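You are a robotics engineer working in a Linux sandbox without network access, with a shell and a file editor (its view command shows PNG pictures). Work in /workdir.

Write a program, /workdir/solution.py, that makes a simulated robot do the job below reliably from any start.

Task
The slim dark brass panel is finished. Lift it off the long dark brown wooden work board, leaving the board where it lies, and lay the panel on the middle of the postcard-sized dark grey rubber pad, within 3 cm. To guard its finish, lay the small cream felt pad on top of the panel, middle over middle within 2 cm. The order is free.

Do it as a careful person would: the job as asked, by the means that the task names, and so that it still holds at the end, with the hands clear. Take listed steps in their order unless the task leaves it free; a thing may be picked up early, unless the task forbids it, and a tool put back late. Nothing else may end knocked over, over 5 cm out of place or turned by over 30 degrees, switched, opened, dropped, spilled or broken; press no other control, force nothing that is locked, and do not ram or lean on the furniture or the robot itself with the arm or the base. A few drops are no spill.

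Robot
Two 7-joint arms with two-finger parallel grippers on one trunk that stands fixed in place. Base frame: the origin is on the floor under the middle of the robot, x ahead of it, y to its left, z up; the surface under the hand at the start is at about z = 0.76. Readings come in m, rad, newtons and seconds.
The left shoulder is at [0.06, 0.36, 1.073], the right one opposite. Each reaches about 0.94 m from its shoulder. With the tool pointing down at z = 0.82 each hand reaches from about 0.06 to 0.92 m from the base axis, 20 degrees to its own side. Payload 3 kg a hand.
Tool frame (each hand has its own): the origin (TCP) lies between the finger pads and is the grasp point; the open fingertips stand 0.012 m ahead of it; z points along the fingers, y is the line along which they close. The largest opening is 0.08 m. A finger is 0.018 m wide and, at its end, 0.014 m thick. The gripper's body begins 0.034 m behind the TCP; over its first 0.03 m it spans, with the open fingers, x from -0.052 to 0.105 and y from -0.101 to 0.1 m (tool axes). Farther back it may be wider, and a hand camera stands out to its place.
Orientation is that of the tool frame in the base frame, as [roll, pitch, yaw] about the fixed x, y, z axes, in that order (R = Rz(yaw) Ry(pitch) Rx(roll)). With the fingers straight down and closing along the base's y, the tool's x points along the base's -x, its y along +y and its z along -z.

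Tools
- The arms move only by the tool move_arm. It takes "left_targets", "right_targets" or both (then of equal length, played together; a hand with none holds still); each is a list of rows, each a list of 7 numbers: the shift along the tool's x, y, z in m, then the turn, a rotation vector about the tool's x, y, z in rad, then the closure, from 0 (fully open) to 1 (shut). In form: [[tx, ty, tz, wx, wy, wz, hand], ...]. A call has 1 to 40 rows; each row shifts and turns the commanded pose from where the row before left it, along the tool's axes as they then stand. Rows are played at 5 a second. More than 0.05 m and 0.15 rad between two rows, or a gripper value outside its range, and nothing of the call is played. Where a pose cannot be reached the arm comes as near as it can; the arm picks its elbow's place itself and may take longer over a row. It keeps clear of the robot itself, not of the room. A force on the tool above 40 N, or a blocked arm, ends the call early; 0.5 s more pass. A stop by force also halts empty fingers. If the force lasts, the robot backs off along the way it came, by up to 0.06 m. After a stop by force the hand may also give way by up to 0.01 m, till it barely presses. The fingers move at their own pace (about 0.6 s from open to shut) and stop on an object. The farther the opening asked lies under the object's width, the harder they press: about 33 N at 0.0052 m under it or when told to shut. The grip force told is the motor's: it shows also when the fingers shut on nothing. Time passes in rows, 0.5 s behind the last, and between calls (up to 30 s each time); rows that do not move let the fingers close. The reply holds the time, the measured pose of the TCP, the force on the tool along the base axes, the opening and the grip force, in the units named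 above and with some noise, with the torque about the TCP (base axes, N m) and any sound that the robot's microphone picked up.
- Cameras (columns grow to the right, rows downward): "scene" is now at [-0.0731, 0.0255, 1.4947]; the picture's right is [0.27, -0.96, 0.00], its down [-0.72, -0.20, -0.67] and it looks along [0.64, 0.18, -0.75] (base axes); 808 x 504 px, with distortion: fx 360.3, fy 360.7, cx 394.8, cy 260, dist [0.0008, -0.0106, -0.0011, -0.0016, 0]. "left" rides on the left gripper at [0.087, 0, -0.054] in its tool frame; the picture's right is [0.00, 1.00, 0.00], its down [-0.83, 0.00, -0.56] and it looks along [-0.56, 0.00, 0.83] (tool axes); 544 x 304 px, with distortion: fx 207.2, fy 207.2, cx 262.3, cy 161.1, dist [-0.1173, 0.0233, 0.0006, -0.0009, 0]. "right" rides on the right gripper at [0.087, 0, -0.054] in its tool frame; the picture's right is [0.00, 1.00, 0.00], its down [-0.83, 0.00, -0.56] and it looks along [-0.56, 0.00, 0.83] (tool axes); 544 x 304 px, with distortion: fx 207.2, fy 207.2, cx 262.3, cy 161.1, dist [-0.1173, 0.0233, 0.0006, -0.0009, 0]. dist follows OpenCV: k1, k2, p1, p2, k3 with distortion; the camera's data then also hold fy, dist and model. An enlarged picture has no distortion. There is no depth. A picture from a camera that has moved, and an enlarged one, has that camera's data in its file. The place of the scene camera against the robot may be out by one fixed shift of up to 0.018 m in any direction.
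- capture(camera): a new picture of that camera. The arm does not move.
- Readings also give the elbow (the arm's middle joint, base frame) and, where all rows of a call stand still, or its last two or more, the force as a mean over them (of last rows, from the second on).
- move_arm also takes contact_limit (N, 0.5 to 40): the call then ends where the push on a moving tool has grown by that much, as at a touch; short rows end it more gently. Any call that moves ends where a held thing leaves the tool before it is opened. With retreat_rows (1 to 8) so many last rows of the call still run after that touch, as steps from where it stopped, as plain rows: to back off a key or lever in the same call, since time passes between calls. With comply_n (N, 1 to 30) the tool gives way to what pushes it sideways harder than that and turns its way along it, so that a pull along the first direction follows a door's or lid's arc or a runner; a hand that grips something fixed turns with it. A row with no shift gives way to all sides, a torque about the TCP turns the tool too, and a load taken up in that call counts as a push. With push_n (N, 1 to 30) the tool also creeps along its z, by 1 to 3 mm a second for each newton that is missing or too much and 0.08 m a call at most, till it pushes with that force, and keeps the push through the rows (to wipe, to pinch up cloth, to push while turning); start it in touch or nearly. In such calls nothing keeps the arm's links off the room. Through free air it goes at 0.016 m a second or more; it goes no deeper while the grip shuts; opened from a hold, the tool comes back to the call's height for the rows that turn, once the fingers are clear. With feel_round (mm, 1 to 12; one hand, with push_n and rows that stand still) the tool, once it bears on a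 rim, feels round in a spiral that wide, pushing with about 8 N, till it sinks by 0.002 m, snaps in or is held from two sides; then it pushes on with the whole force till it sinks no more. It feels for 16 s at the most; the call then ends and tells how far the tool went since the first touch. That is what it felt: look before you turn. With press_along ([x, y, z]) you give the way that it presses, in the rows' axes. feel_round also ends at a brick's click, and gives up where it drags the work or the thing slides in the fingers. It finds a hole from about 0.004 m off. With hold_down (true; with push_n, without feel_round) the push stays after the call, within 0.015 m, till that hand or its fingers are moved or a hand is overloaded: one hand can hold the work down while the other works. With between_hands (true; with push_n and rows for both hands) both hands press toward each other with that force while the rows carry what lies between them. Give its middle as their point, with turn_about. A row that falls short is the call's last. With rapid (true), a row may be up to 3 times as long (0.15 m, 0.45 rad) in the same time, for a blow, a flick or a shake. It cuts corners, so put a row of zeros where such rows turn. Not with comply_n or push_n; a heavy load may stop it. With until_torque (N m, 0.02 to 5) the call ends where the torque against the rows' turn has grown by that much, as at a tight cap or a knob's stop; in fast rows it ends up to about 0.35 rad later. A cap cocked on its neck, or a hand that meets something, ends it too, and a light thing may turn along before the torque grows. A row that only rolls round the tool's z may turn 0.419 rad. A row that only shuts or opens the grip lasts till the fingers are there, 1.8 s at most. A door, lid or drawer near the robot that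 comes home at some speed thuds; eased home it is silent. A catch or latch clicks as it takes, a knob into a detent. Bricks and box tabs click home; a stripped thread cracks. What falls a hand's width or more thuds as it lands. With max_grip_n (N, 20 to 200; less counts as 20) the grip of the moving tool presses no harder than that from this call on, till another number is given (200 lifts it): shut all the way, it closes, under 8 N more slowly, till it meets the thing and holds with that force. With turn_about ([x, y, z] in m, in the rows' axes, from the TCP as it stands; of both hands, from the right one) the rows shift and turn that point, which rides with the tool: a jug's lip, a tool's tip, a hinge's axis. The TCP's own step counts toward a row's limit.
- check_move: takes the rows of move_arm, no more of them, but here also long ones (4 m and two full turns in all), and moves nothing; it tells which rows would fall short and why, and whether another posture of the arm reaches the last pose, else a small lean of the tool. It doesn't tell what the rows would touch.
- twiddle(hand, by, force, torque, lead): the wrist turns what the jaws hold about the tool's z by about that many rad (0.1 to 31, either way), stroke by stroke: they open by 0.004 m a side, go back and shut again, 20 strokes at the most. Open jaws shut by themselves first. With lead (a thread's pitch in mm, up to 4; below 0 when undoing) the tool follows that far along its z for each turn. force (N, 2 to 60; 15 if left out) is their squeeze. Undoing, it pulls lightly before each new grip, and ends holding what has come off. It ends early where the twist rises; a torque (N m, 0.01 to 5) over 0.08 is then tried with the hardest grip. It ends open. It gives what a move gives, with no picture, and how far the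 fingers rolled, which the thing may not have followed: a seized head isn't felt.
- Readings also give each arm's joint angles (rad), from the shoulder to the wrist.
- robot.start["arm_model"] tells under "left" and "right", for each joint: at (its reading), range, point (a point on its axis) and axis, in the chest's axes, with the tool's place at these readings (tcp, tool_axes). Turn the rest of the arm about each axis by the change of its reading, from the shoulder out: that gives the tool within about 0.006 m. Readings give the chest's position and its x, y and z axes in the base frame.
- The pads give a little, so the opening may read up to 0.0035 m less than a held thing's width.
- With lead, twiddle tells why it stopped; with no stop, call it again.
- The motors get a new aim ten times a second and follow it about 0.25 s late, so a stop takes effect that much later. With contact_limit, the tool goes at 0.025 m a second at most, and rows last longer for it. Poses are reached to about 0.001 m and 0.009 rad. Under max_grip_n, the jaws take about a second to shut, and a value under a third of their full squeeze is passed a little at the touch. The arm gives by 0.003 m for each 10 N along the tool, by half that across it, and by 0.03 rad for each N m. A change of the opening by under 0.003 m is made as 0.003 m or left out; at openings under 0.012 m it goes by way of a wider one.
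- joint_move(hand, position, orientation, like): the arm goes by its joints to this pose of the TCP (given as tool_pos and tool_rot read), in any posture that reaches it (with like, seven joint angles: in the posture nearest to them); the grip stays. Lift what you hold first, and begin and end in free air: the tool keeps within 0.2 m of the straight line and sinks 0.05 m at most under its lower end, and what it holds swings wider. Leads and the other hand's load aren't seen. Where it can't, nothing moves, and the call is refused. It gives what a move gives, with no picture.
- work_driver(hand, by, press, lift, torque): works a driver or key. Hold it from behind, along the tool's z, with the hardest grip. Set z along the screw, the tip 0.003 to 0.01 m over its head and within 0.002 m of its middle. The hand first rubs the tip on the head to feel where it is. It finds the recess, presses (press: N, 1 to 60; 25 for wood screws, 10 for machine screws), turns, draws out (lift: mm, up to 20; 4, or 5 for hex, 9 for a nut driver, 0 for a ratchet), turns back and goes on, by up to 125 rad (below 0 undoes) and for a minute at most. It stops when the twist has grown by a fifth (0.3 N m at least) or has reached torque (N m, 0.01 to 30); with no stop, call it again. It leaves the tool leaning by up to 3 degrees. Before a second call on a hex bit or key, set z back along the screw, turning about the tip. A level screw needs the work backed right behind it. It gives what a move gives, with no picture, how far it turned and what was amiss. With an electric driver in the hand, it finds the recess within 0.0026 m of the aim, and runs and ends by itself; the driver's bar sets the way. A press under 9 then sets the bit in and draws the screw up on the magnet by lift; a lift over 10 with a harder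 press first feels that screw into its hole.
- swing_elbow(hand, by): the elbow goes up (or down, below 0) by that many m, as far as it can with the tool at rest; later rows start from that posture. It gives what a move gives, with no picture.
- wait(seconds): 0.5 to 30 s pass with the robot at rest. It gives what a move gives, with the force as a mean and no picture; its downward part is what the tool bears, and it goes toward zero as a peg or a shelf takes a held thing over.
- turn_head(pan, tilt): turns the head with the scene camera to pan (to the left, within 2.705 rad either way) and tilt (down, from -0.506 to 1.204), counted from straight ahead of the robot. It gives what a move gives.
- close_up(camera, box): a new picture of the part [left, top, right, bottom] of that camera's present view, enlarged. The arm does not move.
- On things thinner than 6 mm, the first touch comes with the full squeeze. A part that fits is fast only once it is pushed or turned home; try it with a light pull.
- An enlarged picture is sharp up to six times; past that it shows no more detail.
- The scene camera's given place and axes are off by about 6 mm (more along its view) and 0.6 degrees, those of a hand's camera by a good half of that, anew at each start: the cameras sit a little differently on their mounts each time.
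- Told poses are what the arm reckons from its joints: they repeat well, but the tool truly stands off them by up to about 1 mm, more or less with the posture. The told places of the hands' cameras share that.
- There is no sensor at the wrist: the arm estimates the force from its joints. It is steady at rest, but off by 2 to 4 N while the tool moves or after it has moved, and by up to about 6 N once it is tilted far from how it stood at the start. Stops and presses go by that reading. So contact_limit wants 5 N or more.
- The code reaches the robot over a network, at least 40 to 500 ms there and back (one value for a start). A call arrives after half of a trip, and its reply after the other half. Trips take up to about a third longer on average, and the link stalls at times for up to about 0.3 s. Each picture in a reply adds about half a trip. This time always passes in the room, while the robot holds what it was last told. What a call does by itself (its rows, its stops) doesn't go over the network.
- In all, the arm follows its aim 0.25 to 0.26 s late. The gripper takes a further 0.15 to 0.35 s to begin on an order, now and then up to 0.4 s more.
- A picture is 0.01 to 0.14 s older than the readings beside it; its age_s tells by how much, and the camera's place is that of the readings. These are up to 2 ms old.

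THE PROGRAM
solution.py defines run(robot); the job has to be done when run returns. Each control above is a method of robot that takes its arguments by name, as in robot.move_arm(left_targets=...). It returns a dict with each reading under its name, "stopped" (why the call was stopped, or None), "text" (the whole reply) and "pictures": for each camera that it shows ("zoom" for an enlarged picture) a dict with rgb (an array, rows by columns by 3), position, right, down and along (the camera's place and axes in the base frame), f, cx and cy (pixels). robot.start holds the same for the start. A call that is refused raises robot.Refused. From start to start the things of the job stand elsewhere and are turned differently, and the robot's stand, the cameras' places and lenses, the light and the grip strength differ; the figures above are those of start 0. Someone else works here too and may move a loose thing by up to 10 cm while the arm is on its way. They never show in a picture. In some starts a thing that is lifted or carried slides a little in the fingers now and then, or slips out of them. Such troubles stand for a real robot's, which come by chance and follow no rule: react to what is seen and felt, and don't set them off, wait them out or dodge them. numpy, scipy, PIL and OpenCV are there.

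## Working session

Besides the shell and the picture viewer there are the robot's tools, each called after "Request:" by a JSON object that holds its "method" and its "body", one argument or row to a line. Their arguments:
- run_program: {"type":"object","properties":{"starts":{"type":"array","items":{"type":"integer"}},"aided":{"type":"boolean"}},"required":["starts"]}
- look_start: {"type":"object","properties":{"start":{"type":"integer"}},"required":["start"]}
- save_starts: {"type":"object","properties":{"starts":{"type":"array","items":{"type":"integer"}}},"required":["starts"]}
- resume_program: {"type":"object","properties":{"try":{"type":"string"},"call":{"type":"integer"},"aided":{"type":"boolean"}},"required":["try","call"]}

Start 0 reads:
time: 0.0
left_tool_pos: [0.5142, 0.3781, 0.9738]
left_tool_rot: [-3.141, 0.0, 3.142]
left_contact_force: [0.0, 0.0, 0.0]
left_wrist_torque: [0.0, 0.0, 0.0]
left_finger_gap: 0.08
left_finger_force: 0.0
left_joint angles: [-0.065, -0.136, 0.024, 2.503, 0.003, 0.775, -0.044]
left_elbow: [0.099, 0.36, 1.3969]
right_tool_pos: [0.5888, -0.1306, 1.0507]
right_tool_rot: [-3.142, 0.0, 3.141]
right_contact_force: [0.0, 0.0, 0.0]
right_wrist_torque: [0.0, 0.0, 0.0]
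right_finger_gap: 0.08
right_finger_force: 0.0
right_joint angles: [0.321, 0.105, 0.091, 1.991, -0.012, 1.047, 0.417]
right_elbow: [0.1662, -0.3171, 1.379]
chest position: [-0.0001, -0.0001, 1.0731]
chest axes: [[1.0, -0.0002, 0.0], [0.0002, 1.0, 0.0], [0.0, 0.0, 1.0]]
head pan, tilt: [0.274, 0.843]
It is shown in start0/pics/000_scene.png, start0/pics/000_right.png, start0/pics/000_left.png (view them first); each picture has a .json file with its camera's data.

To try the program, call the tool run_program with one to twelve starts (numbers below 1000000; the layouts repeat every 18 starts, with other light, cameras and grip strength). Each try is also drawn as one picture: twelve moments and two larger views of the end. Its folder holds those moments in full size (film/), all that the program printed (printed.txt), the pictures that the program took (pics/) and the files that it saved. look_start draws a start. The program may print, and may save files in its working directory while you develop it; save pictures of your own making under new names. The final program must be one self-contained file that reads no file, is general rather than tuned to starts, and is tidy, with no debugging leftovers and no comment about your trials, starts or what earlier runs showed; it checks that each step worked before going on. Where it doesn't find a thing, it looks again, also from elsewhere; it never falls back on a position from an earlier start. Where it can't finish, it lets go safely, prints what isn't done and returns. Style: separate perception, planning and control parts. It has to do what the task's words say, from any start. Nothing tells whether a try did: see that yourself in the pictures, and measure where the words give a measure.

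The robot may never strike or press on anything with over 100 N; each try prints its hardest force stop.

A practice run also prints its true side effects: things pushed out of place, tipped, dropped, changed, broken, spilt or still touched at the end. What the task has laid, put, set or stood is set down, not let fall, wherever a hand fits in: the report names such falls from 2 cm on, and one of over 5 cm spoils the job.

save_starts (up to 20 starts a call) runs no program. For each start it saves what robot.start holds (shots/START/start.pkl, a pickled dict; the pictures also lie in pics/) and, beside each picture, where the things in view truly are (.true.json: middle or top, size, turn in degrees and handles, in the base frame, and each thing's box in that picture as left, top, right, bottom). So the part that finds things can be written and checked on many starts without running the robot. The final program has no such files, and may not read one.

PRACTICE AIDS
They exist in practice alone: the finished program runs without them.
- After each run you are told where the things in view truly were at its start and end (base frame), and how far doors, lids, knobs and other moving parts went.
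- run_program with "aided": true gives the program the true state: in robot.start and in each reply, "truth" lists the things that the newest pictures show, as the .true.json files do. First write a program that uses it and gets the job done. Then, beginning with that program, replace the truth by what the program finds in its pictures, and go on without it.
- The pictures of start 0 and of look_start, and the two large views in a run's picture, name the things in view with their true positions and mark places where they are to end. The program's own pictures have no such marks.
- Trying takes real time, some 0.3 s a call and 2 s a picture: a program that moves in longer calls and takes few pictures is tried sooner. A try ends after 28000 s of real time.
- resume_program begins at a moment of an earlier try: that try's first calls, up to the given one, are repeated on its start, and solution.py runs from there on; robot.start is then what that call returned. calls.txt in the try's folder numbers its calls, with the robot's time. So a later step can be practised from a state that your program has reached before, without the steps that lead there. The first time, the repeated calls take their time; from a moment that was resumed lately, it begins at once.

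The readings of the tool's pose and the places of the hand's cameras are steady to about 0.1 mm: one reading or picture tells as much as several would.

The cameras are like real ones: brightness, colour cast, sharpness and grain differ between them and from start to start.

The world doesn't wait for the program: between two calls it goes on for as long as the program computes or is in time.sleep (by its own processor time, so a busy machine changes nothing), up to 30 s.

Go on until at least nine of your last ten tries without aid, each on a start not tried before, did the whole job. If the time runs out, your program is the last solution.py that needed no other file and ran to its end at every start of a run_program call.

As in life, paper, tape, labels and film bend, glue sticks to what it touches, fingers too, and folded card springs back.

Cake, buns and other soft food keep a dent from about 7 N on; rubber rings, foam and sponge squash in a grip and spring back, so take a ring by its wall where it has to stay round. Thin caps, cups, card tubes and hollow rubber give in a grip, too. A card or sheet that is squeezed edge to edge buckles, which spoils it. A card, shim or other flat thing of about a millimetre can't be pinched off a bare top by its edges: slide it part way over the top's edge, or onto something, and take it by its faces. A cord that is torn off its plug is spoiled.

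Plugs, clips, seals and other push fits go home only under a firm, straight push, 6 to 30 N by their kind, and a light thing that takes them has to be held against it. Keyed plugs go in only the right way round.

```bash
cd /workdir; ls -laR . | head -50; cat start0/pics/*.json; python3 -c "import cv2, numpy, scipy; print(cv2.__version__, numpy.__version__, scipy.__version__)"; nproc; free -g
```

```text
.:
total 16
drwxr-xr-x  4 agent agent 4096 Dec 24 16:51 .
drwxr-xr-x 22 root  root  4096 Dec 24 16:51 ..
drwxr-xr-x  2 agent agent 4096 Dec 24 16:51 pics
drwxr-xr-x  3 agent agent 4096 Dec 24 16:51 start0

./pics:
total 8
drwxr-xr-x 2 agent agent 4096 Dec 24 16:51 .
drwxr-xr-x 4 agent agent 4096 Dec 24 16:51 ..

./start0:
total 12
drwxr-xr-x 3 agent agent 4096 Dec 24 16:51 .
drwxr-xr-x 4 agent agent 4096 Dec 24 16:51 ..
drwxr-xr-x 2 agent agent 4096 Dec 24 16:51 pics

./start0/pics:
total 1088
drwxr-xr-x 2 agent agent   4096 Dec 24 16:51 .
drwxr-xr-x 3 agent agent   4096 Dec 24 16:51 ..
-rw-r--r-- 1 agent agent    275 Jan  1  1970 000_left.json
-rw-r--r-- 1 agent agent 240623 Jan  1  1970 000_left.png
-rw-r--r-- 1 agent agent    273 Jan  1  1970 000_right.json
-rw-r--r-- 1 agent agent 256493 Jan  1  1970 000_right.png
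-rw-r--r-- 1 agent agent    279 Jan  1  1970 000_scene.json
-rw-r--r-- 1 agent agent 591513 Jan  1  1970 000_scene.png
{"position": [0.4272, 0.3787, 1.0268], "right": [-0.0005, 1.0, 0.0016], "down": [0.8274, -0.0005, 0.5617], "along": [0.5617, 0.0016, -0.8274], "f": 207.2, "cx": 262.3, "cy": 161.1, "fy": 207.2, "dist": [-0.1173, 0.0233, 0.0006, -0.0009, 0], "model": "radial", "age_s": 0.039}{"position": [0.5031, -0.1309, 1.1042], "right": [-0.0, 1.0, 0.0005], "down": [0.8275, -0.0002, 0.5615], "along": [0.5615, 0.0004, -0.8275], "f": 207.2, "cx": 262.3, "cy": 161.1, "fy": 207.2, "dist": [-0.1173, 0.0233, 0.0006, -0.0009, 0], "model": "radial", "age_s": 0.041}{"position": [-0.0731, 0.0255, 1.4947], "right": [0.2702, -0.9628, 0.0], "down": [-0.7185, -0.2016, -0.6657], "along": [0.6409, 0.1798, -0.7463], "f": 360.3, "cx": 394.8, "cy": 260.0, "fy": 360.7, "dist": [0.0008, -0.0106, -0.0011, -0.0016, 0], "model": "radial", "age_s": 0.043}4.12.0 2.3.5 1.16.1
2
               total        used        free      shared  buff/cache   available
Mem:               3           0           3           0           0           3
Swap:              0           0           0
```

View /workdir/start0/pics/000_scene.png

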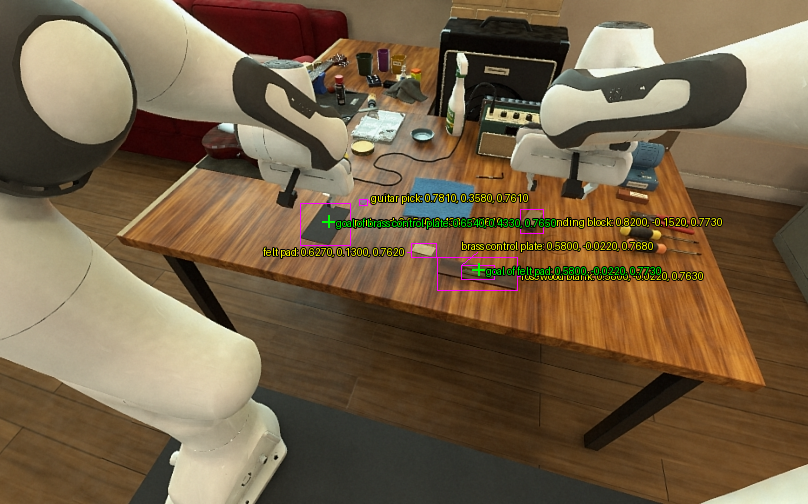

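View /workdir/start0/pics/000_right.png

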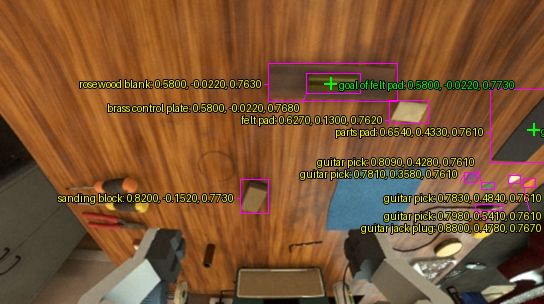

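View /workdir/start0/pics/000_left.png

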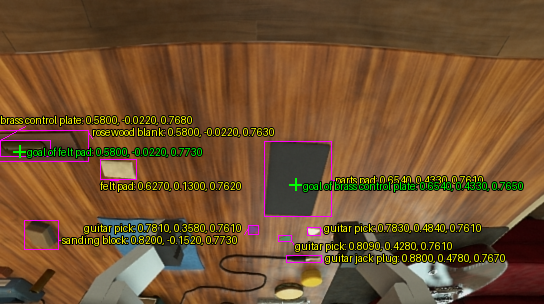

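Request:
{"method": "save_starts", "body": {
  "starts": [0,1,2,3,4,5,6,7,8,9,10,11,12,13,14,15,16,17]
}}

```text
shots/0: start.pkl, pics/000_scene.true.json, pics/000_right.true.json, pics/000_left.true.json
shots/1: start.pkl, pics/000_scene.true.json, pics/000_right.true.json, pics/000_left.true.json
shots/2: start.pkl, pics/000_scene.true.json, pics/000_right.true.json, pics/000_left.true.json
shots/3: start.pkl, pics/000_scene.true.json, pics/000_right.true.json, pics/000_left.true.json
shots/4: start.pkl, pics/000_scene.true.json, pics/000_right.true.json, pics/000_left.true.json
shots/5: start.pkl, pics/000_scene.true.json, pics/000_right.true.json, pics/000_left.true.json
shots/6: start.pkl, pics/000_scene.true.json, pics/000_right.true.json, pics/000_left.true.json
shots/7: start.pkl, pics/000_scene.true.json, pics/000_right.true.json, pics/000_left.true.json
shots/8: start.pkl, pics/000_scene.true.json, pics/000_right.true.json, pics/000_left.true.json
shots/9: start.pkl, pics/000_scene.true.json, pics/000_right.true.json, pics/000_left.true.json
shots/10: start.pkl, pics/000_scene.true.json, pics/000_right.true.json, pics/000_left.true.json
shots/11: start.pkl, pics/000_scene.true.json, pics/000_right.true.json, pics/000_left.true.json
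shots/12: start.pkl, pics/000_scene.true.json, pics/000_right.true.json, pics/000_left.true.json
shots/13: start.pkl, pics/000_scene.true.json, pics/000_right.true.json, pics/000_left.true.json
shots/14: start.pkl, pics/000_scene.true.json, pics/000_right.true.json, pics/000_left.true.json
shots/15: start.pkl, pics/000_scene.true.json, pics/000_right.true.json, pics/000_left.true.json
shots/16: start.pkl, pics/000_scene.true.json, pics/000_right.true.json, pics/000_left.true.json
shots/17: start.pkl, pics/000_scene.true.json, pics/000_right.true.json, pics/000_left.true.json
```

```bash
cd /workdir; ls -R shots/0; cat shots/0/pics/000_scene.true.json; python3 -c "
import pickle
d=pickle.load(open('shots/0/start.pkl','rb'))
for k,v in d.items():
    if k=='pictures':
        for c,p in v.items(): print(c,{a:(b.shape if hasattr(b,'shape') and b.ndim>1 else b) for a,b in p.items()})
    else: print(k,':',v)
"
```

```text
shots/0:
pics
start.pkl

shots/0/pics:
000_left.json
000_left.png
000_left.true.json
000_right.json
000_right.png
000_right.true.json
000_scene.json
000_scene.png
000_scene.true.json
{"time_s": 0.0, "things": [{"name": "brass control plate", "centre": [0.58, -0.022, 0.768], "size": [0.084, 0.028, 0.003], "yaw": -90.0, "tilt": 0, "foot_top_z": [0.767, 0.77], "box": [461, 265, 494, 279]}, {"name": "parts pad", "centre": [0.654, 0.433, 0.761], "size": [0.16, 0.092, 0.002], "yaw": 177.0, "tilt": 0, "foot_top_z": [0.76, 0.762], "box": [300, 203, 350, 245]}, {"name": "felt pad", "centre": [0.627, 0.13, 0.762], "size": [0.063, 0.039, 0.004], "yaw": -90.0, "tilt": 0, "foot_top_z": [0.76, 0.764], "box": [411, 243, 436, 257]}, {"name": "rosewood blank", "centre": [0.58, -0.022, 0.763], "size": [0.2, 0.054, 0.007], "yaw": -90.0, "tilt": 0, "foot_top_z": [0.76, 0.767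], "box": [437, 257, 517, 290]}, {"name": "guitar pick", "centre": [0.781, 0.358, 0.761], "size": [0.023, 0.027, 0.002], "yaw": 60.0, "tilt": 0, "foot_top_z": [0.76, 0.761], "box": [359, 199, 367, 205]}, {"name": "guitar pick", "centre": [0.783, 0.484, 0.761], "size": [0.023, 0.027, 0.002], "yaw": -40.0, "tilt": 0, "foot_top_z": [0.76, 0.761]}, {"name": "sanding block", "centre": [0.82, -0.152, 0.773], "size": [0.071, 0.041, 0.026], "yaw": -20.0, "tilt": 0, "foot_top_z": [0.76, 0.786], "box": [520, 209, 543, 233]}, {"name": "guitar pick", "centre": [0.809, 0.428, 0.761], "size": [0.023, 0.027, 0.002], "yaw": 10.0, "tilt": 0, "foot_top_z": [0.76, 0.761]}, {"name": "guitar pick", "centre": [0.798, 0.541, 0.761], "size": [0.023, 0.027, 0.002], "yaw": -90.0, "tilt": 0, "foot_top_z": [0.76, 0.761]}, {"name": "guitar jack plug", "centre": [0.88, 0.478, 0.767], "size": [0.014, 0.014, 0.081], "yaw": 177.0, "tilt": 90, "foot_top_z": [0.76, 0.774]}]}stopped : None
text : time: 0.0
left_tool_pos: [0.5142, 0.3781, 0.9738]
left_tool_rot: [-3.141, 0.0, 3.142]
left_contact_force: [0.0, 0.0, 0.0]
left_wrist_torque: [0.0, 0.0, 0.0]
left_finger_gap: 0.08
left_finger_force: 0.0
left_joint angles: [-0.065, -0.136, 0.024, 2.503, 0.003, 0.775, -0.044]
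left_elbow: [0.099, 0.36, 1.3969]
right_tool_pos: [0.5888, -0.1306, 1.0507]
right_tool_rot: [-3.142, 0.0, 3.141]
right_contact_force: [0.0, 0.0, 0.0]
right_wrist_torque: [0.0, 0.0, 0.0]
right_finger_gap: 0.08
right_finger_force: 0.0
right_joint angles: [0.321, 0.105, 0.091, 1.991, -0.012, 1.047, 0.417]
right_elbow: [0.1662, -0.3171, 1.379]
chest position: [-0.0001, -0.0001, 1.0731]
chest axes: [[1.0, -0.0002, 0.0], [0.0002, 1.0, 0.0], [0.0, 0.0, 1.0]]
head pan, tilt: [0.274, 0.843]
time : 0.0
left_tool_pos : [0.5142, 0.3781, 0.9738]
left_tool_rot : [-3.141, 0.0, 3.142]
left_contact_force : [0.0, 0.0, 0.0]
left_wrist_torque : [0.0, 0.0, 0.0]
left_finger_gap : 0.08
left_finger_force : 0.0
left_joint angles : [-0.065, -0.136, 0.024, 2.503, 0.003, 0.775, -0.044]
left_elbow : [0.099, 0.36, 1.3969]
right_tool_pos : [0.5888, -0.1306, 1.0507]
right_tool_rot : [-3.142, 0.0, 3.141]
right_contact_force : [0.0, 0.0, 0.0]
right_wrist_torque : [0.0, 0.0, 0.0]
right_finger_gap : 0.08
right_finger_force : 0.0
right_joint angles : [0.321, 0.105, 0.091, 1.991, -0.012, 1.047, 0.417]
right_elbow : [0.1662, -0.3171, 1.379]
chest position : [-0.0001, -0.0001, 1.0731]
chest axes : [[1.0, -0.0002, 0.0], [0.0002, 1.0, 0.0], [0.0, 0.0, 1.0]]
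head pan, tilt : [0.274, 0.843]
scene {'position': array([-0.0731,  0.0255,  1.4947]), 'right': array([ 0.2702, -0.9628,  0.    ]), 'down': array([-0.7185, -0.2016, -0.6657]), 'along': array([ 0.6409,  0.1798, -0.7463]), 'f': 360.3, 'cx': 394.8, 'cy': 260.0, 'fy': 360.7, 'dist': array([ 0.0008, -0.0106, -0.0011, -0.0016,  0.    ]), 'model': 'radial', 'age_s': 0.043, 'rgb': (504, 808, 3)}
right {'position': array([ 0.5031, -0.1309,  1.1042]), 'right': array([-0.e+00,  1.e+00,  5.e-04]), 'down': array([ 8.275e-01, -2.000e-04,  5.615e-01]), 'along': array([ 5.615e-01,  4.000e-04, -8.275e-01]), 'f': 207.2, 'cx': 262.3, 'cy': 161.1, 'fy': 207.2, 'dist': array([-0.1173,  0.0233,  0.0006, -0.0009,  0.    ]), 'model': 'radial', 'age_s': 0.041, 'rgb': (304, 544, 3)}
left {'position': array([0.4272, 0.3787, 1.0268]), 'right': array([-5.0e-04,  1.0e+00,  1.6e-03]), 'down': array([ 8.274e-01, -5.000e-04,  5.617e-01]), 'along': array([ 0.5617,  0.0016, -0.8274]), 'f': 207.2, 'cx': 262.3, 'cy': 161.1, 'fy': 207.2, 'dist': array([-0.1173,  0.0233,  0.0006, -0.0009,  0.    ]), 'model': 'radial', 'age_s': 0.039, 'rgb': (304, 544, 3)}
arm_model : {'left': {'at': [-0.0644, -0.13631, 0.02426, 2.50263, 0.00401, 0.77493, -0.04276], 'range': [[-2.86234, 2.86234], [-1.72788, 1.72788], [-2.86234, 2.86234], [0.10472, 3.03687], [-2.86234, 2.86234], [-0.57596, 3.12414], [-3.64774, 2.07694]], 'point': [[0.06, 0.36, 0.0], [0.06, 0.36, 0.0], [0.0171, 0.3572, 0.3131], [0.0988, 0.3605, 0.3243], [0.4262, 0.3744, 0.1077], [0.4262, 0.3744, 0.1077], [0.5141, 0.3783, 0.0008]], 'axis': [[0.0, 0.0, -1.0], [-0.0643, 0.9979, 0.0], [0.1356, 0.0087, -0.9907], [-0.0403, 0.9992, 0.0033], [-0.6992, -0.0305, 0.7143], [-0.0431, 0.9991, 0.0005], [-0.0003, -0.0005, 1.0]], 'slides': [False, False, False, False, False, False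, False], 'tcp': [0.5142, 0.3783, -0.0992], 'tool_axes': [[-1.0, -0.0003, -0.0003], [-0.0003, 1.0, 0.0005], [0.0003, 0.0005, -1.0]]}, 'right': {'at': [0.32114, 0.10437, 0.09111, 1.99107, -0.01169, 1.04667, 0.41783], 'range': [[-2.86234, 2.86234], [-1.72788, 1.72788], [-2.86234, 2.86234], [0.10472, 3.03687], [-2.86234, 2.86234], [-0.57596, 3.12414], [-3.64774, 2.07694]], 'point': [[0.06, -0.36, 0.0], [0.06, -0.36, 0.0], [0.0912, -0.3496, 0.3143], [0.1664, -0.3167, 0.3057], [0.5084, -0.1661, 0.185], [0.5084, -0.1661, 0.185], [0.5889, -0.1304, 0.0779]], 'axis': [[0.0, 0.0, 1.0], [-0.3157, 0.9489, 0.0], [0.0989, 0.0329, 0.9946], [-0.4002, 0.9164, 0.0095], [0.7915, 0.3509, -0.5005], [-0.4056, 0.914, -0.0006], [0.0002, -0.0006, -1.0]], 'slides': [False, False, False, False, False, False, False], 'tcp': [0.5889, -0.1305, -0.0221], 'tool_axes': [[-1.0, 0.0001, -0.0002], [0.0001, 1.0, -0.0006], [0.0002, -0.0006, -1.0]]}}
```

```bash
cd /workdir; python3 -c "
import pickle,json
for s in range(18):
    d=pickle.load(open(f'shots/{s}/start.pkl','rb'))
    print('--',s,'L',d['left_tool_pos'],d['left_tool_rot'],'R',d['right_tool_pos'],d['right_tool_rot'],'head',d['head pan, tilt'],'chest',d['chest position'], 'cam',d['pictures']['scene']['position'],d['pictures']['scene']['f'],d['pictures']['left']['f'],d['pictures']['scene']['rgb'].shape,d['pictures']['left']['rgb'].shape)
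    th={}
    for c in ['scene','left','right']:
        for t in json.load(open(f'shots/{s}/pics/000_{c}.true.json'))['things']:
            k=(t['name'],tuple(t['centre']))
            th.setdefault(k,[t,[]])
            if 'box' in t: th[k][1].append(c)
    for k,(t,cs) in th.items():
        print('   ',t['name'],t['centre'],t['size'],t['yaw'],t['foot_top_z'],cs)
"
```

```text
-- 0 L [0.5142, 0.3781, 0.9738] [-3.141, 0.0, 3.142] R [0.5888, -0.1306, 1.0507] [-3.142, 0.0, 3.141] head [0.274, 0.843] chest [-0.0001, -0.0001, 1.0731] cam [-0.0731  0.0255  1.4947] 360.3 207.2 (504, 808, 3) (304, 544, 3)
    brass control plate [0.58, -0.022, 0.768] [0.084, 0.028, 0.003] -90.0 [0.767, 0.77] ['scene', 'left', 'right']
    parts pad [0.654, 0.433, 0.761] [0.16, 0.092, 0.002] 177.0 [0.76, 0.762] ['scene', 'left', 'right']
    felt pad [0.627, 0.13, 0.762] [0.063, 0.039, 0.004] -90.0 [0.76, 0.764] ['scene', 'left', 'right']
    rosewood blank [0.58, -0.022, 0.763] [0.2, 0.054, 0.007] -90.0 [0.76, 0.767] ['scene', 'left', 'right']
    guitar pick [0.781, 0.358, 0.761] [0.023, 0.027, 0.002] 60.0 [0.76, 0.761] ['scene', 'left', 'right']
    guitar pick [0.783, 0.484, 0.761] [0.023, 0.027, 0.002] -40.0 [0.76, 0.761] ['left', 'right']
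    sanding block [0.82, -0.152, 0.773] [0.071, 0.041, 0.026] -20.0 [0.76, 0.786] ['scene', 'left', 'right']
    guitar pick [0.809, 0.428, 0.761] [0.023, 0.027, 0.002] 10.0 [0.76, 0.761] ['left', 'right']
    guitar pick [0.798, 0.541, 0.761] [0.023, 0.027, 0.002] -90.0 [0.76, 0.761] ['right']
    guitar jack plug [0.88, 0.478, 0.767] [0.014, 0.014, 0.081] 177.0 [0.76, 0.774] ['left', 'right']
-- 1 L [0.5295, 0.3746, 1.0264] [-3.141, -0.002, 3.141] R [0.5779, -0.1198, 1.004] [3.141, 0.0, -3.142] head [0.405, 0.949] chest [0.0002, 0.0002, 1.073] cam [-0.0844  0.0341  1.4849] 390.7 207.2 (504, 808, 3) (304, 544, 3)
    brass control plate [0.48, 0.034, 0.768] [0.084, 0.028, 0.003] -90.0 [0.767, 0.77] ['scene', 'left', 'right']
    parts pad [0.412, 0.276, 0.761] [0.16, 0.092, 0.002] -54.0 [0.76, 0.762] ['scene', 'left', 'right']
    felt pad [0.596, 0.134, 0.762] [0.063, 0.039, 0.004] -90.0 [0.76, 0.764] ['scene', 'left', 'right']
    sanding block [0.72, -0.096, 0.773] [0.071, 0.041, 0.026] -20.0 [0.76, 0.786] ['scene', 'left', 'right']
    rosewood blank [0.48, 0.034, 0.763] [0.2, 0.054, 0.007] -90.0 [0.76, 0.767] ['scene', 'left', 'right']
    guitar pick [0.681, 0.358, 0.761] [0.023, 0.027, 0.002] 60.0 [0.76, 0.761] ['scene', 'left', 'right']
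    guitar pick [0.709, 0.428, 0.761] [0.023, 0.027, 0.002] 10.0 [0.76, 0.761] ['scene', 'left', 'right']
    guitar pick [0.683, 0.484, 0.761] [0.023, 0.027, 0.002] -40.0 [0.76, 0.761] ['scene', 'left']
    guitar pick [0.698, 0.541, 0.761] [0.023, 0.027, 0.002] -90.0 [0.76, 0.761] ['scene', 'left']
    guitar jack plug [0.78, 0.478, 0.767] [0.014, 0.014, 0.081] 177.0 [0.76, 0.774] ['scene', 'left', 'right']Traceback (most recent call last):
  File "<string>", line 13, in <module>
    print('   ',t['name'],t['centre'],t['size'],t['yaw'],t['foot_top_z'],cs)
                                      ~^^^^^^^^
KeyError: 'size'
```

```bash
cd /workdir; mkdir -p my; python3 -c "
import pickle,cv2,numpy as np
for g in range(3):
    ims=[]
    for s in range(6*g,6*g+6):
        d=pickle.load(open(f'shots/{s}/start.pkl','rb'))
        im=cv2.resize(d['pictures']['scene']['rgb'][:,:,::-1].copy(),(808,504))
        cv2.putText(im,str(s),(10,30),0,1,(0,255,0),2)
        ims.append(im)
    cv2.imwrite(f'my/sheet{g}.png',np.vstack([np.hstack(ims[i:i+2]) for i in (0,2,4)]))
"
```

```text
(no output)
```

```bash
cd /workdir; python3 -c "
import pickle,json
for s in range(18):
    d=pickle.load(open(f'shots/{s}/start.pkl','rb'))
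    print('--',s,'L',d['left_tool_pos'],'R',d['right_tool_pos'],'head',d['head pan, tilt'],'f',d['pictures']['scene']['f'],d['pictures']['left']['f'])
    th={}
    for c in ['scene','left','right']:
        for t in json.load(open(f'shots/{s}/pics/000_{c}.true.json'))['things']:
            k=(t['name'],tuple(t.get('centre',[])))
            th.setdefault(k,[t,[]])
            if 'box' in t: th[k][1].append(c[0])
    for k,(t,cs) in sorted(th.items()):
        if 'pick' in t['name'] or 'plug' in t['name']: continue
        if 'size' not in t: print('    ',t); continue
        print('   ',t['name'],t['centre'],t['size'],t['yaw'],''.join(cs))
"
```

```text
-- 0 L [0.5142, 0.3781, 0.9738] R [0.5888, -0.1306, 1.0507] head [0.274, 0.843] f 360.3 207.2
    brass control plate [0.58, -0.022, 0.768] [0.084, 0.028, 0.003] -90.0 slr
    felt pad [0.627, 0.13, 0.762] [0.063, 0.039, 0.004] -90.0 slr
    parts pad [0.654, 0.433, 0.761] [0.16, 0.092, 0.002] 177.0 slr
    rosewood blank [0.58, -0.022, 0.763] [0.2, 0.054, 0.007] -90.0 slr
    sanding block [0.82, -0.152, 0.773] [0.071, 0.041, 0.026] -20.0 slr
-- 1 L [0.5295, 0.3746, 1.0264] R [0.5779, -0.1198, 1.004] head [0.405, 0.949] f 390.7 207.2
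    brass control plate [0.48, 0.034, 0.768] [0.084, 0.028, 0.003] -90.0 slr
    brass slide [0.93, -0.28, 0.79] [0.025, 0.025, 0.06] -90.0 slr
     {'name': 'buffing cloth', 'centre': [0.753, 0.128, 0.763], 'corners': [[0.853, 0.035, 0.763], [0.845, 0.232, 0.763], [0.646, 0.224, 0.763], [0.654, 0.028, 0.763]], 'top_z': 0.765, 'own_corners': [[0.646, 0.224, 0.763], [0.654, 0.028, 0.763], [0.853, 0.035, 0.763], [0.845, 0.232, 0.763]], 'lies_open': 1.0, 'box': [437, 139, 527, 205]}
    felt pad [0.596, 0.134, 0.762] [0.063, 0.039, 0.004] -90.0 slr
     {'name': 'foam wax applicator', 'centre': [0.87, 0.51, 0.773], 'corners': [[0.896, 0.517, 0.777], [0.863, 0.535, 0.777], [0.845, 0.503, 0.769], [0.877, 0.484, 0.769]], 'top_z': 0.786, 'box': [363, 100, 379, 117]}
    hex key [0.93, -0.01, 0.762] [0.095, 0.036, 0.005] -80.0 slr
    parts pad [0.412, 0.276, 0.761] [0.16, 0.092, 0.002] -54.0 slr
    rosewood blank [0.48, 0.034, 0.763] [0.2, 0.054, 0.007] -90.0 slr
    sanding block [0.72, -0.096, 0.773] [0.071, 0.041, 0.026] -20.0 slr
-- 2 L [0.497, 0.3951, 0.9667] R [0.5126, -0.0568, 0.9811] head [0.447, 0.808] f 407.8 207.2
    brass control plate [0.58, 0.079, 0.768] [0.084, 0.028, 0.003] -90.0 slr
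    felt pad [0.454, 0.177, 0.762] [0.063, 0.039, 0.004] -90.0 slr
    parts pad [0.661, 0.502, 0.761] [0.16, 0.092, 0.002] 129.0 slr
    rosewood blank [0.58, 0.079, 0.763] [0.2, 0.054, 0.007] -90.0 slr
    sanding block [0.82, -0.051, 0.773] [0.071, 0.041, 0.026] -20.0 slr
-- 3 L [0.6055, 0.3317, 0.9746] R [0.5648, -0.1337, 0.9589] head [0.349, 0.768] f 386.6 207.2
    brass control plate [0.678, -0.1, 0.768] [0.084, 0.028, 0.003] -90.0 slr
     {'name': 'buffing cloth', 'centre': [0.853, 0.178, 0.763], 'corners': [[0.953, 0.085, 0.763], [0.945, 0.282, 0.763], [0.746, 0.274, 0.763], [0.754, 0.077, 0.763]], 'top_z': 0.765, 'own_corners': [[0.746, 0.274, 0.763], [0.754, 0.077, 0.763], [0.953, 0.085, 0.763], [0.945, 0.282, 0.763]], 'lies_open': 1.0, 'box': [408, 203, 486, 255]}
    cross screwdriver [0.8, -0.46, 0.775] [0.204, 0.034, 0.031] -82.0 sr
    felt pad [0.66, 0.056, 0.762] [0.063, 0.039, 0.004] -90.0 slr
    parts pad [0.58, 0.375, 0.761] [0.16, 0.092, 0.002] -77.0 slr
    rosewood blank [0.678, -0.1, 0.763] [0.2, 0.054, 0.007] -90.0 slr
    sanding block [0.918, -0.23, 0.773] [0.071, 0.041, 0.026] -20.0 lr
-- 4 L [0.5021, 0.166, 0.9853] R [0.5019, -0.2273, 0.962] head [0.04, 0.812] f 353.0 207.2
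    brass control plate [0.626, -0.1, 0.768] [0.084, 0.028, 0.003] -90.0 slr
     {'name': 'buffing cloth', 'centre': [0.853, 0.178, 0.763], 'corners': [[0.953, 0.085, 0.763], [0.945, 0.282, 0.763], [0.746, 0.274, 0.763], [0.754, 0.077, 0.763]], 'top_z': 0.765, 'own_corners': [[0.746, 0.274, 0.763], [0.754, 0.077, 0.763], [0.953, 0.085, 0.763], [0.945, 0.282, 0.763]], 'lies_open': 1.0, 'box': [325, 189, 386, 227]}
    cross screwdriver [0.8, -0.46, 0.775] [0.204, 0.034, 0.031] -82.0 lr
    felt pad [0.513, 0.005, 0.762] [0.063, 0.039, 0.004] -90.0 slr
    parts pad [0.643, 0.22, 0.761] [0.16, 0.092, 0.002] 148.0 slr
    rosewood blank [0.626, -0.1, 0.763] [0.2, 0.054, 0.007] -90.0 slr
    sanding block [0.866, -0.23, 0.773] [0.071, 0.041, 0.026] -20.0 lr
-- 5 L [0.5405, 0.1932, 0.9518] R [0.5038, -0.1642, 1.0028] head [-0.052, 0.859] f 420.6 207.2
    brass control plate [0.58, -0.139, 0.768] [0.084, 0.028, 0.003] -90.0 slr
     {'name': 'buffing cloth', 'centre': [0.853, 0.178, 0.763], 'corners': [[0.953, 0.085, 0.763], [0.945, 0.282, 0.763], [0.746, 0.274, 0.763], [0.754, 0.077, 0.763]], 'top_z': 0.765, 'own_corners': [[0.746, 0.274, 0.763], [0.754, 0.077, 0.763], [0.953, 0.085, 0.763], [0.945, 0.282, 0.763]], 'lies_open': 1.0, 'box': [276, 159, 353, 210]}
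    felt pad [0.505, 0.127, 0.762] [0.063, 0.039, 0.004] -90.0 slr
    parts pad [0.642, 0.141, 0.761] [0.16, 0.092, 0.002] 64.0 slr
    rosewood blank [0.58, -0.139, 0.763] [0.2, 0.054, 0.007] -90.0 slr
    sanding block [0.82, -0.269, 0.773] [0.071, 0.041, 0.026] -20.0 slr
-- 6 L [0.601, 0.2147, 1.0373] R [0.5418, -0.2763, 1.0459] head [0.284, 0.799] f 361.6 207.2
    brass control plate [0.468, -0.1, 0.768] [0.084, 0.028, 0.003] -90.0 slr
     {'name': 'buffing cloth', 'centre': [0.803, 0.178, 0.763], 'corners': [[0.903, 0.085, 0.763], [0.895, 0.282, 0.763], [0.696, 0.274, 0.763], [0.704, 0.077, 0.763]], 'top_z': 0.765, 'own_corners': [[0.696, 0.274, 0.763], [0.704, 0.077, 0.763], [0.903, 0.085, 0.763], [0.895, 0.282, 0.763]], 'lies_open': 1.0, 'box': [390, 205, 462, 255]}
    cross screwdriver [0.75, -0.46, 0.775] [0.204, 0.034, 0.031] -82.0 slr
    felt pad [0.627, -0.056, 0.762] [0.063, 0.039, 0.004] -90.0 slr
    flat screwdriver [0.805, -0.46, 0.775] [0.214, 0.034, 0.031] -86.0 slr
    parts pad [0.587, 0.124, 0.761] [0.16, 0.092, 0.002] -81.0 slr
    rosewood blank [0.468, -0.1, 0.763] [0.2, 0.054, 0.007] -90.0 slr
    sanding block [0.708, -0.23, 0.773] [0.071, 0.041, 0.026] -20.0 slr
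-- 7 L [0.5565, 0.2643, 1.0294] R [0.4918, -0.1792, 0.9791] head [0.377, 1.016] f 404.1 207.2
    brass control plate [0.48, -0.118, 0.768] [0.084, 0.028, 0.003] -90.0 slr
     {'name': 'buffing cloth', 'centre': [0.753, 0.128, 0.763], 'corners': [[0.853, 0.035, 0.763], [0.845, 0.232, 0.763], [0.646, 0.224, 0.763], [0.654, 0.028, 0.763]], 'top_z': 0.765, 'own_corners': [[0.646, 0.224, 0.763], [0.654, 0.028, 0.763], [0.853, 0.035, 0.763], [0.845, 0.232, 0.763]], 'lies_open': 1.0, 'box': [434, 101, 529, 172]}
    cross screwdriver [0.7, -0.51, 0.775] [0.204, 0.034, 0.031] -82.0 sr
    felt pad [0.366, -0.061, 0.762] [0.063, 0.039, 0.004] -90.0 sr
     {'name': 'guitar lead', 'centre': [0.946, 0.236, 0.812], 'corners': [[1.078, 0.067, 1.0], [0.78, 0.437, 0.767], [0.776, 0.322, 0.763], [1.078, 0.027, 0.968]], 'top_z': 1.0, 'box': [375, -10, 577, 112]}
    parts pad [0.387, 0.327, 0.761] [0.16, 0.092, 0.002] -80.0 sl
    rosewood blank [0.48, -0.118, 0.763] [0.2, 0.054, 0.007] -90.0 slr
    sanding block [0.72, -0.248, 0.773] [0.071, 0.041, 0.026] -20.0 slr
-- 8 L [0.5998, 0.2139, 0.948] R [0.4644, -0.2717, 0.9708] head [0.253, 1.04] f 348.2 207.2
    brass control plate [0.58, -0.191, 0.768] [0.084, 0.028, 0.003] -90.0 slr
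     {'name': 'buffing cloth', 'centre': [0.853, 0.128, 0.763], 'corners': [[0.953, 0.035, 0.763], [0.945, 0.232, 0.763], [0.746, 0.224, 0.763], [0.754, 0.027, 0.763]], 'top_z': 0.765, 'own_corners': [[0.746, 0.224, 0.763], [0.754, 0.027, 0.763], [0.953, 0.035, 0.763], [0.945, 0.232, 0.763]], 'lies_open': 1.0, 'box': [396, 95, 469, 145]}
    cross screwdriver [0.8, -0.51, 0.775] [0.204, 0.034, 0.031] -82.0 r
    felt pad [0.696, -0.246, 0.762] [0.063, 0.039, 0.004] -90.0 slr
    parts pad [0.574, 0.279, 0.761] [0.16, 0.092, 0.002] 149.0 slr
    rosewood blank [0.58, -0.191, 0.763] [0.2, 0.054, 0.007] -90.0 slr
    sanding block [0.82, -0.321, 0.773] [0.071, 0.041, 0.026] -20.0 lr
-- 9 L [0.4097, 0.0335, 1.0465] R [0.4152, -0.3201, 0.9945] head [-0.061, 1.054] f 384.7 207.2
    brass control plate [0.536, -0.2, 0.768] [0.084, 0.028, 0.003] -90.0 slr
    felt pad [0.462, -0.251, 0.762] [0.063, 0.039, 0.004] -90.0 slr
    parts pad [0.553, 0.125, 0.761] [0.16, 0.092, 0.002] 73.0 slr
    rosewood blank [0.536, -0.2, 0.763] [0.2, 0.054, 0.007] -90.0 slr
    sanding block [0.776, -0.33, 0.773] [0.071, 0.041, 0.026] -20.0 slr
-- 10 L [0.5352, 0.2147, 0.9634] R [0.503, -0.1887, 1.0368] head [-0.274, 0.654] f 373.6 207.2
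    brass control plate [0.58, -0.1, 0.768] [0.084, 0.028, 0.003] -90.0 slr
     {'name': 'buffing cloth', 'centre': [0.803, 0.178, 0.763], 'corners': [[0.903, 0.085, 0.763], [0.895, 0.282, 0.763], [0.696, 0.275, 0.763], [0.704, 0.078, 0.763]], 'top_z': 0.765, 'own_corners': [[0.696, 0.275, 0.763], [0.704, 0.078, 0.763], [0.903, 0.085, 0.763], [0.895, 0.282, 0.763]], 'lies_open': 1.0, 'box': [209, 273, 285, 335]}
    cross screwdriver [0.75, -0.46, 0.775] [0.204, 0.034, 0.031] -82.0 slr
    felt pad [0.52, 0.115, 0.762] [0.063, 0.039, 0.004] -90.0 slr
    parts pad [0.608, 0.151, 0.761] [0.16, 0.092, 0.002] 72.0 slr
    rosewood blank [0.58, -0.1, 0.763] [0.2, 0.054, 0.007] -90.0 slr
    sanding block [0.82, -0.23, 0.773] [0.071, 0.041, 0.026] -20.0 slr
-- 11 L [0.5152, 0.2701, 1.0485] R [0.628, -0.2874, 0.9861] head [-0.134, 0.885] f 432.6 207.2
    brass control plate [0.587, -0.1, 0.768] [0.084, 0.028, 0.003] -90.0 slr
    brass slide [0.98, -0.23, 0.79] [0.025, 0.025, 0.06] -90.0 slr
     {'name': 'buffing cloth', 'centre': [0.803, 0.178, 0.763], 'corners': [[0.903, 0.085, 0.763], [0.895, 0.282, 0.763], [0.696, 0.274, 0.763], [0.704, 0.077, 0.763]], 'top_z': 0.765, 'own_corners': [[0.696, 0.274, 0.763], [0.704, 0.077, 0.763], [0.903, 0.085, 0.763], [0.895, 0.282, 0.763]], 'lies_open': 1.0, 'box': [232, 154, 316, 216]}
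    buffing compound bar [0.975, -0.41, 0.771] [0.09, 0.028, 0.022] -96.0 slr
    cross screwdriver [0.75, -0.46, 0.775] [0.204, 0.034, 0.031] -82.0 slr
    felt pad [0.594, 0.106, 0.762] [0.063, 0.039, 0.004] -90.0 slr
    flat screwdriver [0.805, -0.46, 0.775] [0.214, 0.034, 0.031] -86.0 slr
    parts pad [0.484, 0.124, 0.761] [0.16, 0.092, 0.002] -132.0 sl
    pliers [0.888, -0.48, 0.768] [0.173, 0.04, 0.016] 85.0 slr
    rosewood blank [0.587, -0.1, 0.763] [0.2, 0.054, 0.007] -90.0 slr
    sanding block [0.827, -0.23, 0.773] [0.071, 0.041, 0.026] -20.0 slr
-- 12 L [0.6428, 0.1264, 1.0528] R [0.4404, -0.3059, 0.9745] head [0.155, 1.073] f 390.4 207.2
    brass control plate [0.48, -0.246, 0.768] [0.084, 0.028, 0.003] -90.0 sr
     {'name': 'buffing cloth', 'centre': [0.753, 0.078, 0.763], 'corners': [[0.853, -0.015, 0.763], [0.845, 0.182, 0.763], [0.646, 0.174, 0.763], [0.654, -0.022, 0.763]], 'top_z': 0.765, 'own_corners': [[0.646, 0.174, 0.763], [0.654, -0.022, 0.763], [0.853, -0.015, 0.763], [0.845, 0.182, 0.763]], 'lies_open': 1.0, 'box': [372, 79, 456, 140]}
    cross screwdriver [0.7, -0.56, 0.775] [0.204, 0.034, 0.031] -82.0 sr
    felt pad [0.545, -0.025, 0.762] [0.063, 0.039, 0.004] -90.0 slr
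    flat screwdriver [0.755, -0.56, 0.775] [0.214, 0.034, 0.031] -86.0 lr
     {'name': 'guitar lead', 'centre': [0.946, 0.186, 0.812], 'corners': [[1.078, 0.017, 1.0], [0.78, 0.387, 0.767], [0.776, 0.272, 0.763], [1.078, -0.023, 0.968]], 'top_z': 1.0, 'box': [303, 6, 439, 94]}
    hex key [0.93, -0.06, 0.762] [0.095, 0.036, 0.005] -80.0 slr
    parts pad [0.423, 0.128, 0.761] [0.16, 0.092, 0.002] 38.0 slr
    rosewood blank [0.48, -0.246, 0.763] [0.2, 0.054, 0.007] -90.0 sr
    sanding block [0.72, -0.376, 0.773] [0.071, 0.041, 0.026] -20.0 lr
-- 13 L [0.6157, 0.1701, 0.9553] R [0.4532, -0.2676, 0.9875] head [0.274, 1.073] f 376.9 207.2
    brass control plate [0.43, -0.15, 0.768] [0.084, 0.028, 0.003] -90.0 sr
     {'name': 'buffing cloth', 'centre': [0.753, 0.128, 0.763], 'corners': [[0.853, 0.035, 0.763], [0.845, 0.232, 0.763], [0.646, 0.225, 0.763], [0.654, 0.028, 0.763]], 'top_z': 0.765, 'own_corners': [[0.646, 0.225, 0.763], [0.654, 0.028, 0.763], [0.853, 0.035, 0.763], [0.845, 0.232, 0.763]], 'lies_open': 1.0, 'box': [395, 85, 481, 148]}
    cross screwdriver [0.7, -0.51, 0.775] [0.204, 0.034, 0.031] -82.0 sr
    felt pad [0.572, -0.251, 0.762] [0.063, 0.039, 0.004] -90.0 sr
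    flat screwdriver [0.755, -0.51, 0.775] [0.214, 0.034, 0.031] -86.0 r
     {'name': 'guitar lead', 'centre': [0.946, 0.236, 0.812], 'corners': [[1.078, 0.067, 1.0], [0.78, 0.437, 0.767], [0.776, 0.322, 0.763], [1.078, 0.027, 0.968]], 'top_z': 1.0, 'box': [335, -12, 481, 96]}
    hex key [0.93, -0.01, 0.762] [0.095, 0.036, 0.005] -80.0 slr
    parts pad [0.387, 0.269, 0.761] [0.16, 0.092, 0.002] -84.0 s
    rosewood blank [0.43, -0.15, 0.763] [0.2, 0.054, 0.007] -90.0 sr
    sanding block [0.67, -0.28, 0.773] [0.071, 0.041, 0.026] -20.0 slr
-- 14 L [0.5923, 0.1517, 1.0567] R [0.4773, -0.2565, 0.9979] head [-0.052, 0.81] f 415.6 207.2
    brass control plate [0.478, -0.15, 0.768] [0.084, 0.028, 0.003] -90.0 slr
     {'name': 'buffing cloth', 'centre': [0.803, 0.128, 0.763], 'corners': [[0.903, 0.035, 0.763], [0.895, 0.232, 0.763], [0.696, 0.224, 0.763], [0.704, 0.027, 0.763]], 'top_z': 0.765, 'own_corners': [[0.696, 0.224, 0.763], [0.704, 0.027, 0.763], [0.903, 0.035, 0.763], [0.895, 0.232, 0.763]], 'lies_open': 1.0, 'box': [292, 191, 371, 246]}
    cross screwdriver [0.75, -0.51, 0.775] [0.204, 0.034, 0.031] -82.0 slr
    felt pad [0.644, 0.007, 0.762] [0.063, 0.039, 0.004] -90.0 slr
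    parts pad [0.535, 0.059, 0.761] [0.16, 0.092, 0.002] -174.0 slr
    rosewood blank [0.478, -0.15, 0.763] [0.2, 0.054, 0.007] -90.0 slr
    sanding block [0.718, -0.28, 0.773] [0.071, 0.041, 0.026] -20.0 slr
-- 15 L [0.5452, 0.234, 0.9963] R [0.4782, -0.2518, 0.9711] head [-0.281, 0.955] f 359.6 207.2
    brass control plate [0.583, -0.1, 0.768] [0.084, 0.028, 0.003] -90.0 slr
     {'name': 'buffing cloth', 'centre': [0.803, 0.178, 0.763], 'corners': [[0.903, 0.085, 0.763], [0.895, 0.282, 0.763], [0.696, 0.275, 0.763], [0.704, 0.078, 0.763]], 'top_z': 0.765, 'own_corners': [[0.696, 0.275, 0.763], [0.704, 0.078, 0.763], [0.903, 0.085, 0.763], [0.895, 0.282, 0.763]], 'lies_open': 1.0, 'box': [201, 151, 276, 211]}
    cross screwdriver [0.75, -0.46, 0.775] [0.204, 0.034, 0.031] -82.0 slr
    felt pad [0.653, 0.027, 0.762] [0.063, 0.039, 0.004] -90.0 slr
    flat screwdriver [0.805, -0.46, 0.775] [0.214, 0.034, 0.031] -86.0 lr
    parts pad [0.509, 0.173, 0.761] [0.16, 0.092, 0.002] 13.0 slr
    rosewood blank [0.583, -0.1, 0.763] [0.2, 0.054, 0.007] -90.0 slr
    sanding block [0.823, -0.23, 0.773] [0.071, 0.041, 0.026] -20.0 slr
-- 16 L [0.5793, 0.1653, 1.0083] R [0.5049, -0.1962, 1.0069] head [0.087, 0.719] f 394.6 207.2
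    brass control plate [0.53, -0.09, 0.768] [0.084, 0.028, 0.003] -90.0 slr
     {'name': 'buffing cloth', 'centre': [0.803, 0.128, 0.763], 'corners': [[0.903, 0.035, 0.763], [0.895, 0.232, 0.763], [0.696, 0.224, 0.763], [0.704, 0.027, 0.763]], 'top_z': 0.765, 'own_corners': [[0.696, 0.224, 0.763], [0.704, 0.027, 0.763], [0.903, 0.035, 0.763], [0.895, 0.232, 0.763]], 'lies_open': 1.0, 'box': [336, 229, 413, 278]}
    felt pad [0.636, -0.072, 0.762] [0.063, 0.039, 0.004] -90.0 slr
    parts pad [0.467, 0.161, 0.761] [0.16, 0.092, 0.002] 59.0 slr
    rosewood blank [0.53, -0.09, 0.763] [0.2, 0.054, 0.007] -90.0 slr
    sanding block [0.77, -0.22, 0.773] [0.071, 0.041, 0.026] -20.0 slr
-- 17 L [0.5476, 0.1283, 0.9631] R [0.6195, -0.2838, 0.9959] head [0.382, 0.794] f 438.3 207.2
    brass control plate [0.538, -0.15, 0.768] [0.084, 0.028, 0.003] -90.0 slr
    brass slide [0.93, -0.28, 0.79] [0.025, 0.025, 0.06] -90.0 slr
     {'name': 'buffing cloth', 'centre': [0.753, 0.128, 0.763], 'corners': [[0.853, 0.035, 0.763], [0.845, 0.232, 0.763], [0.646, 0.224, 0.763], [0.654, 0.028, 0.763]], 'top_z': 0.765, 'own_corners': [[0.646, 0.224, 0.763], [0.654, 0.028, 0.763], [0.853, 0.035, 0.763], [0.845, 0.232, 0.763]], 'lies_open': 1.0, 'box': [434, 210, 529, 275]}
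    buffing compound bar [0.925, -0.46, 0.771] [0.09, 0.028, 0.022] -96.0 slr
    cross screwdriver [0.7, -0.51, 0.775] [0.204, 0.034, 0.031] -82.0 slr
    felt pad [0.614, -0.08, 0.762] [0.063, 0.039, 0.004] -90.0 slr
    flat screwdriver [0.755, -0.51, 0.775] [0.214, 0.034, 0.031] -86.0 slr
     {'name': 'guitar lead', 'centre': [0.946, 0.236, 0.812], 'corners': [[1.078, 0.067, 1.0], [0.78, 0.437, 0.767], [0.776, 0.322, 0.763], [1.078, 0.027, 0.968]], 'top_z': 1.0, 'box': [374, 92, 567, 213]}
    hex key [0.93, -0.01, 0.762] [0.095, 0.036, 0.005] -80.0 slr
    parts pad [0.518, 0.215, 0.761] [0.16, 0.092, 0.002] 51.0 sl
    pliers [0.838, -0.53, 0.768] [0.173, 0.04, 0.016] 85.0 slr
    rosewood blank [0.538, -0.15, 0.763] [0.2, 0.054, 0.007] -90.0 slr
    sanding block [0.778, -0.28, 0.773] [0.071, 0.041, 0.026] -20.0 slr
```

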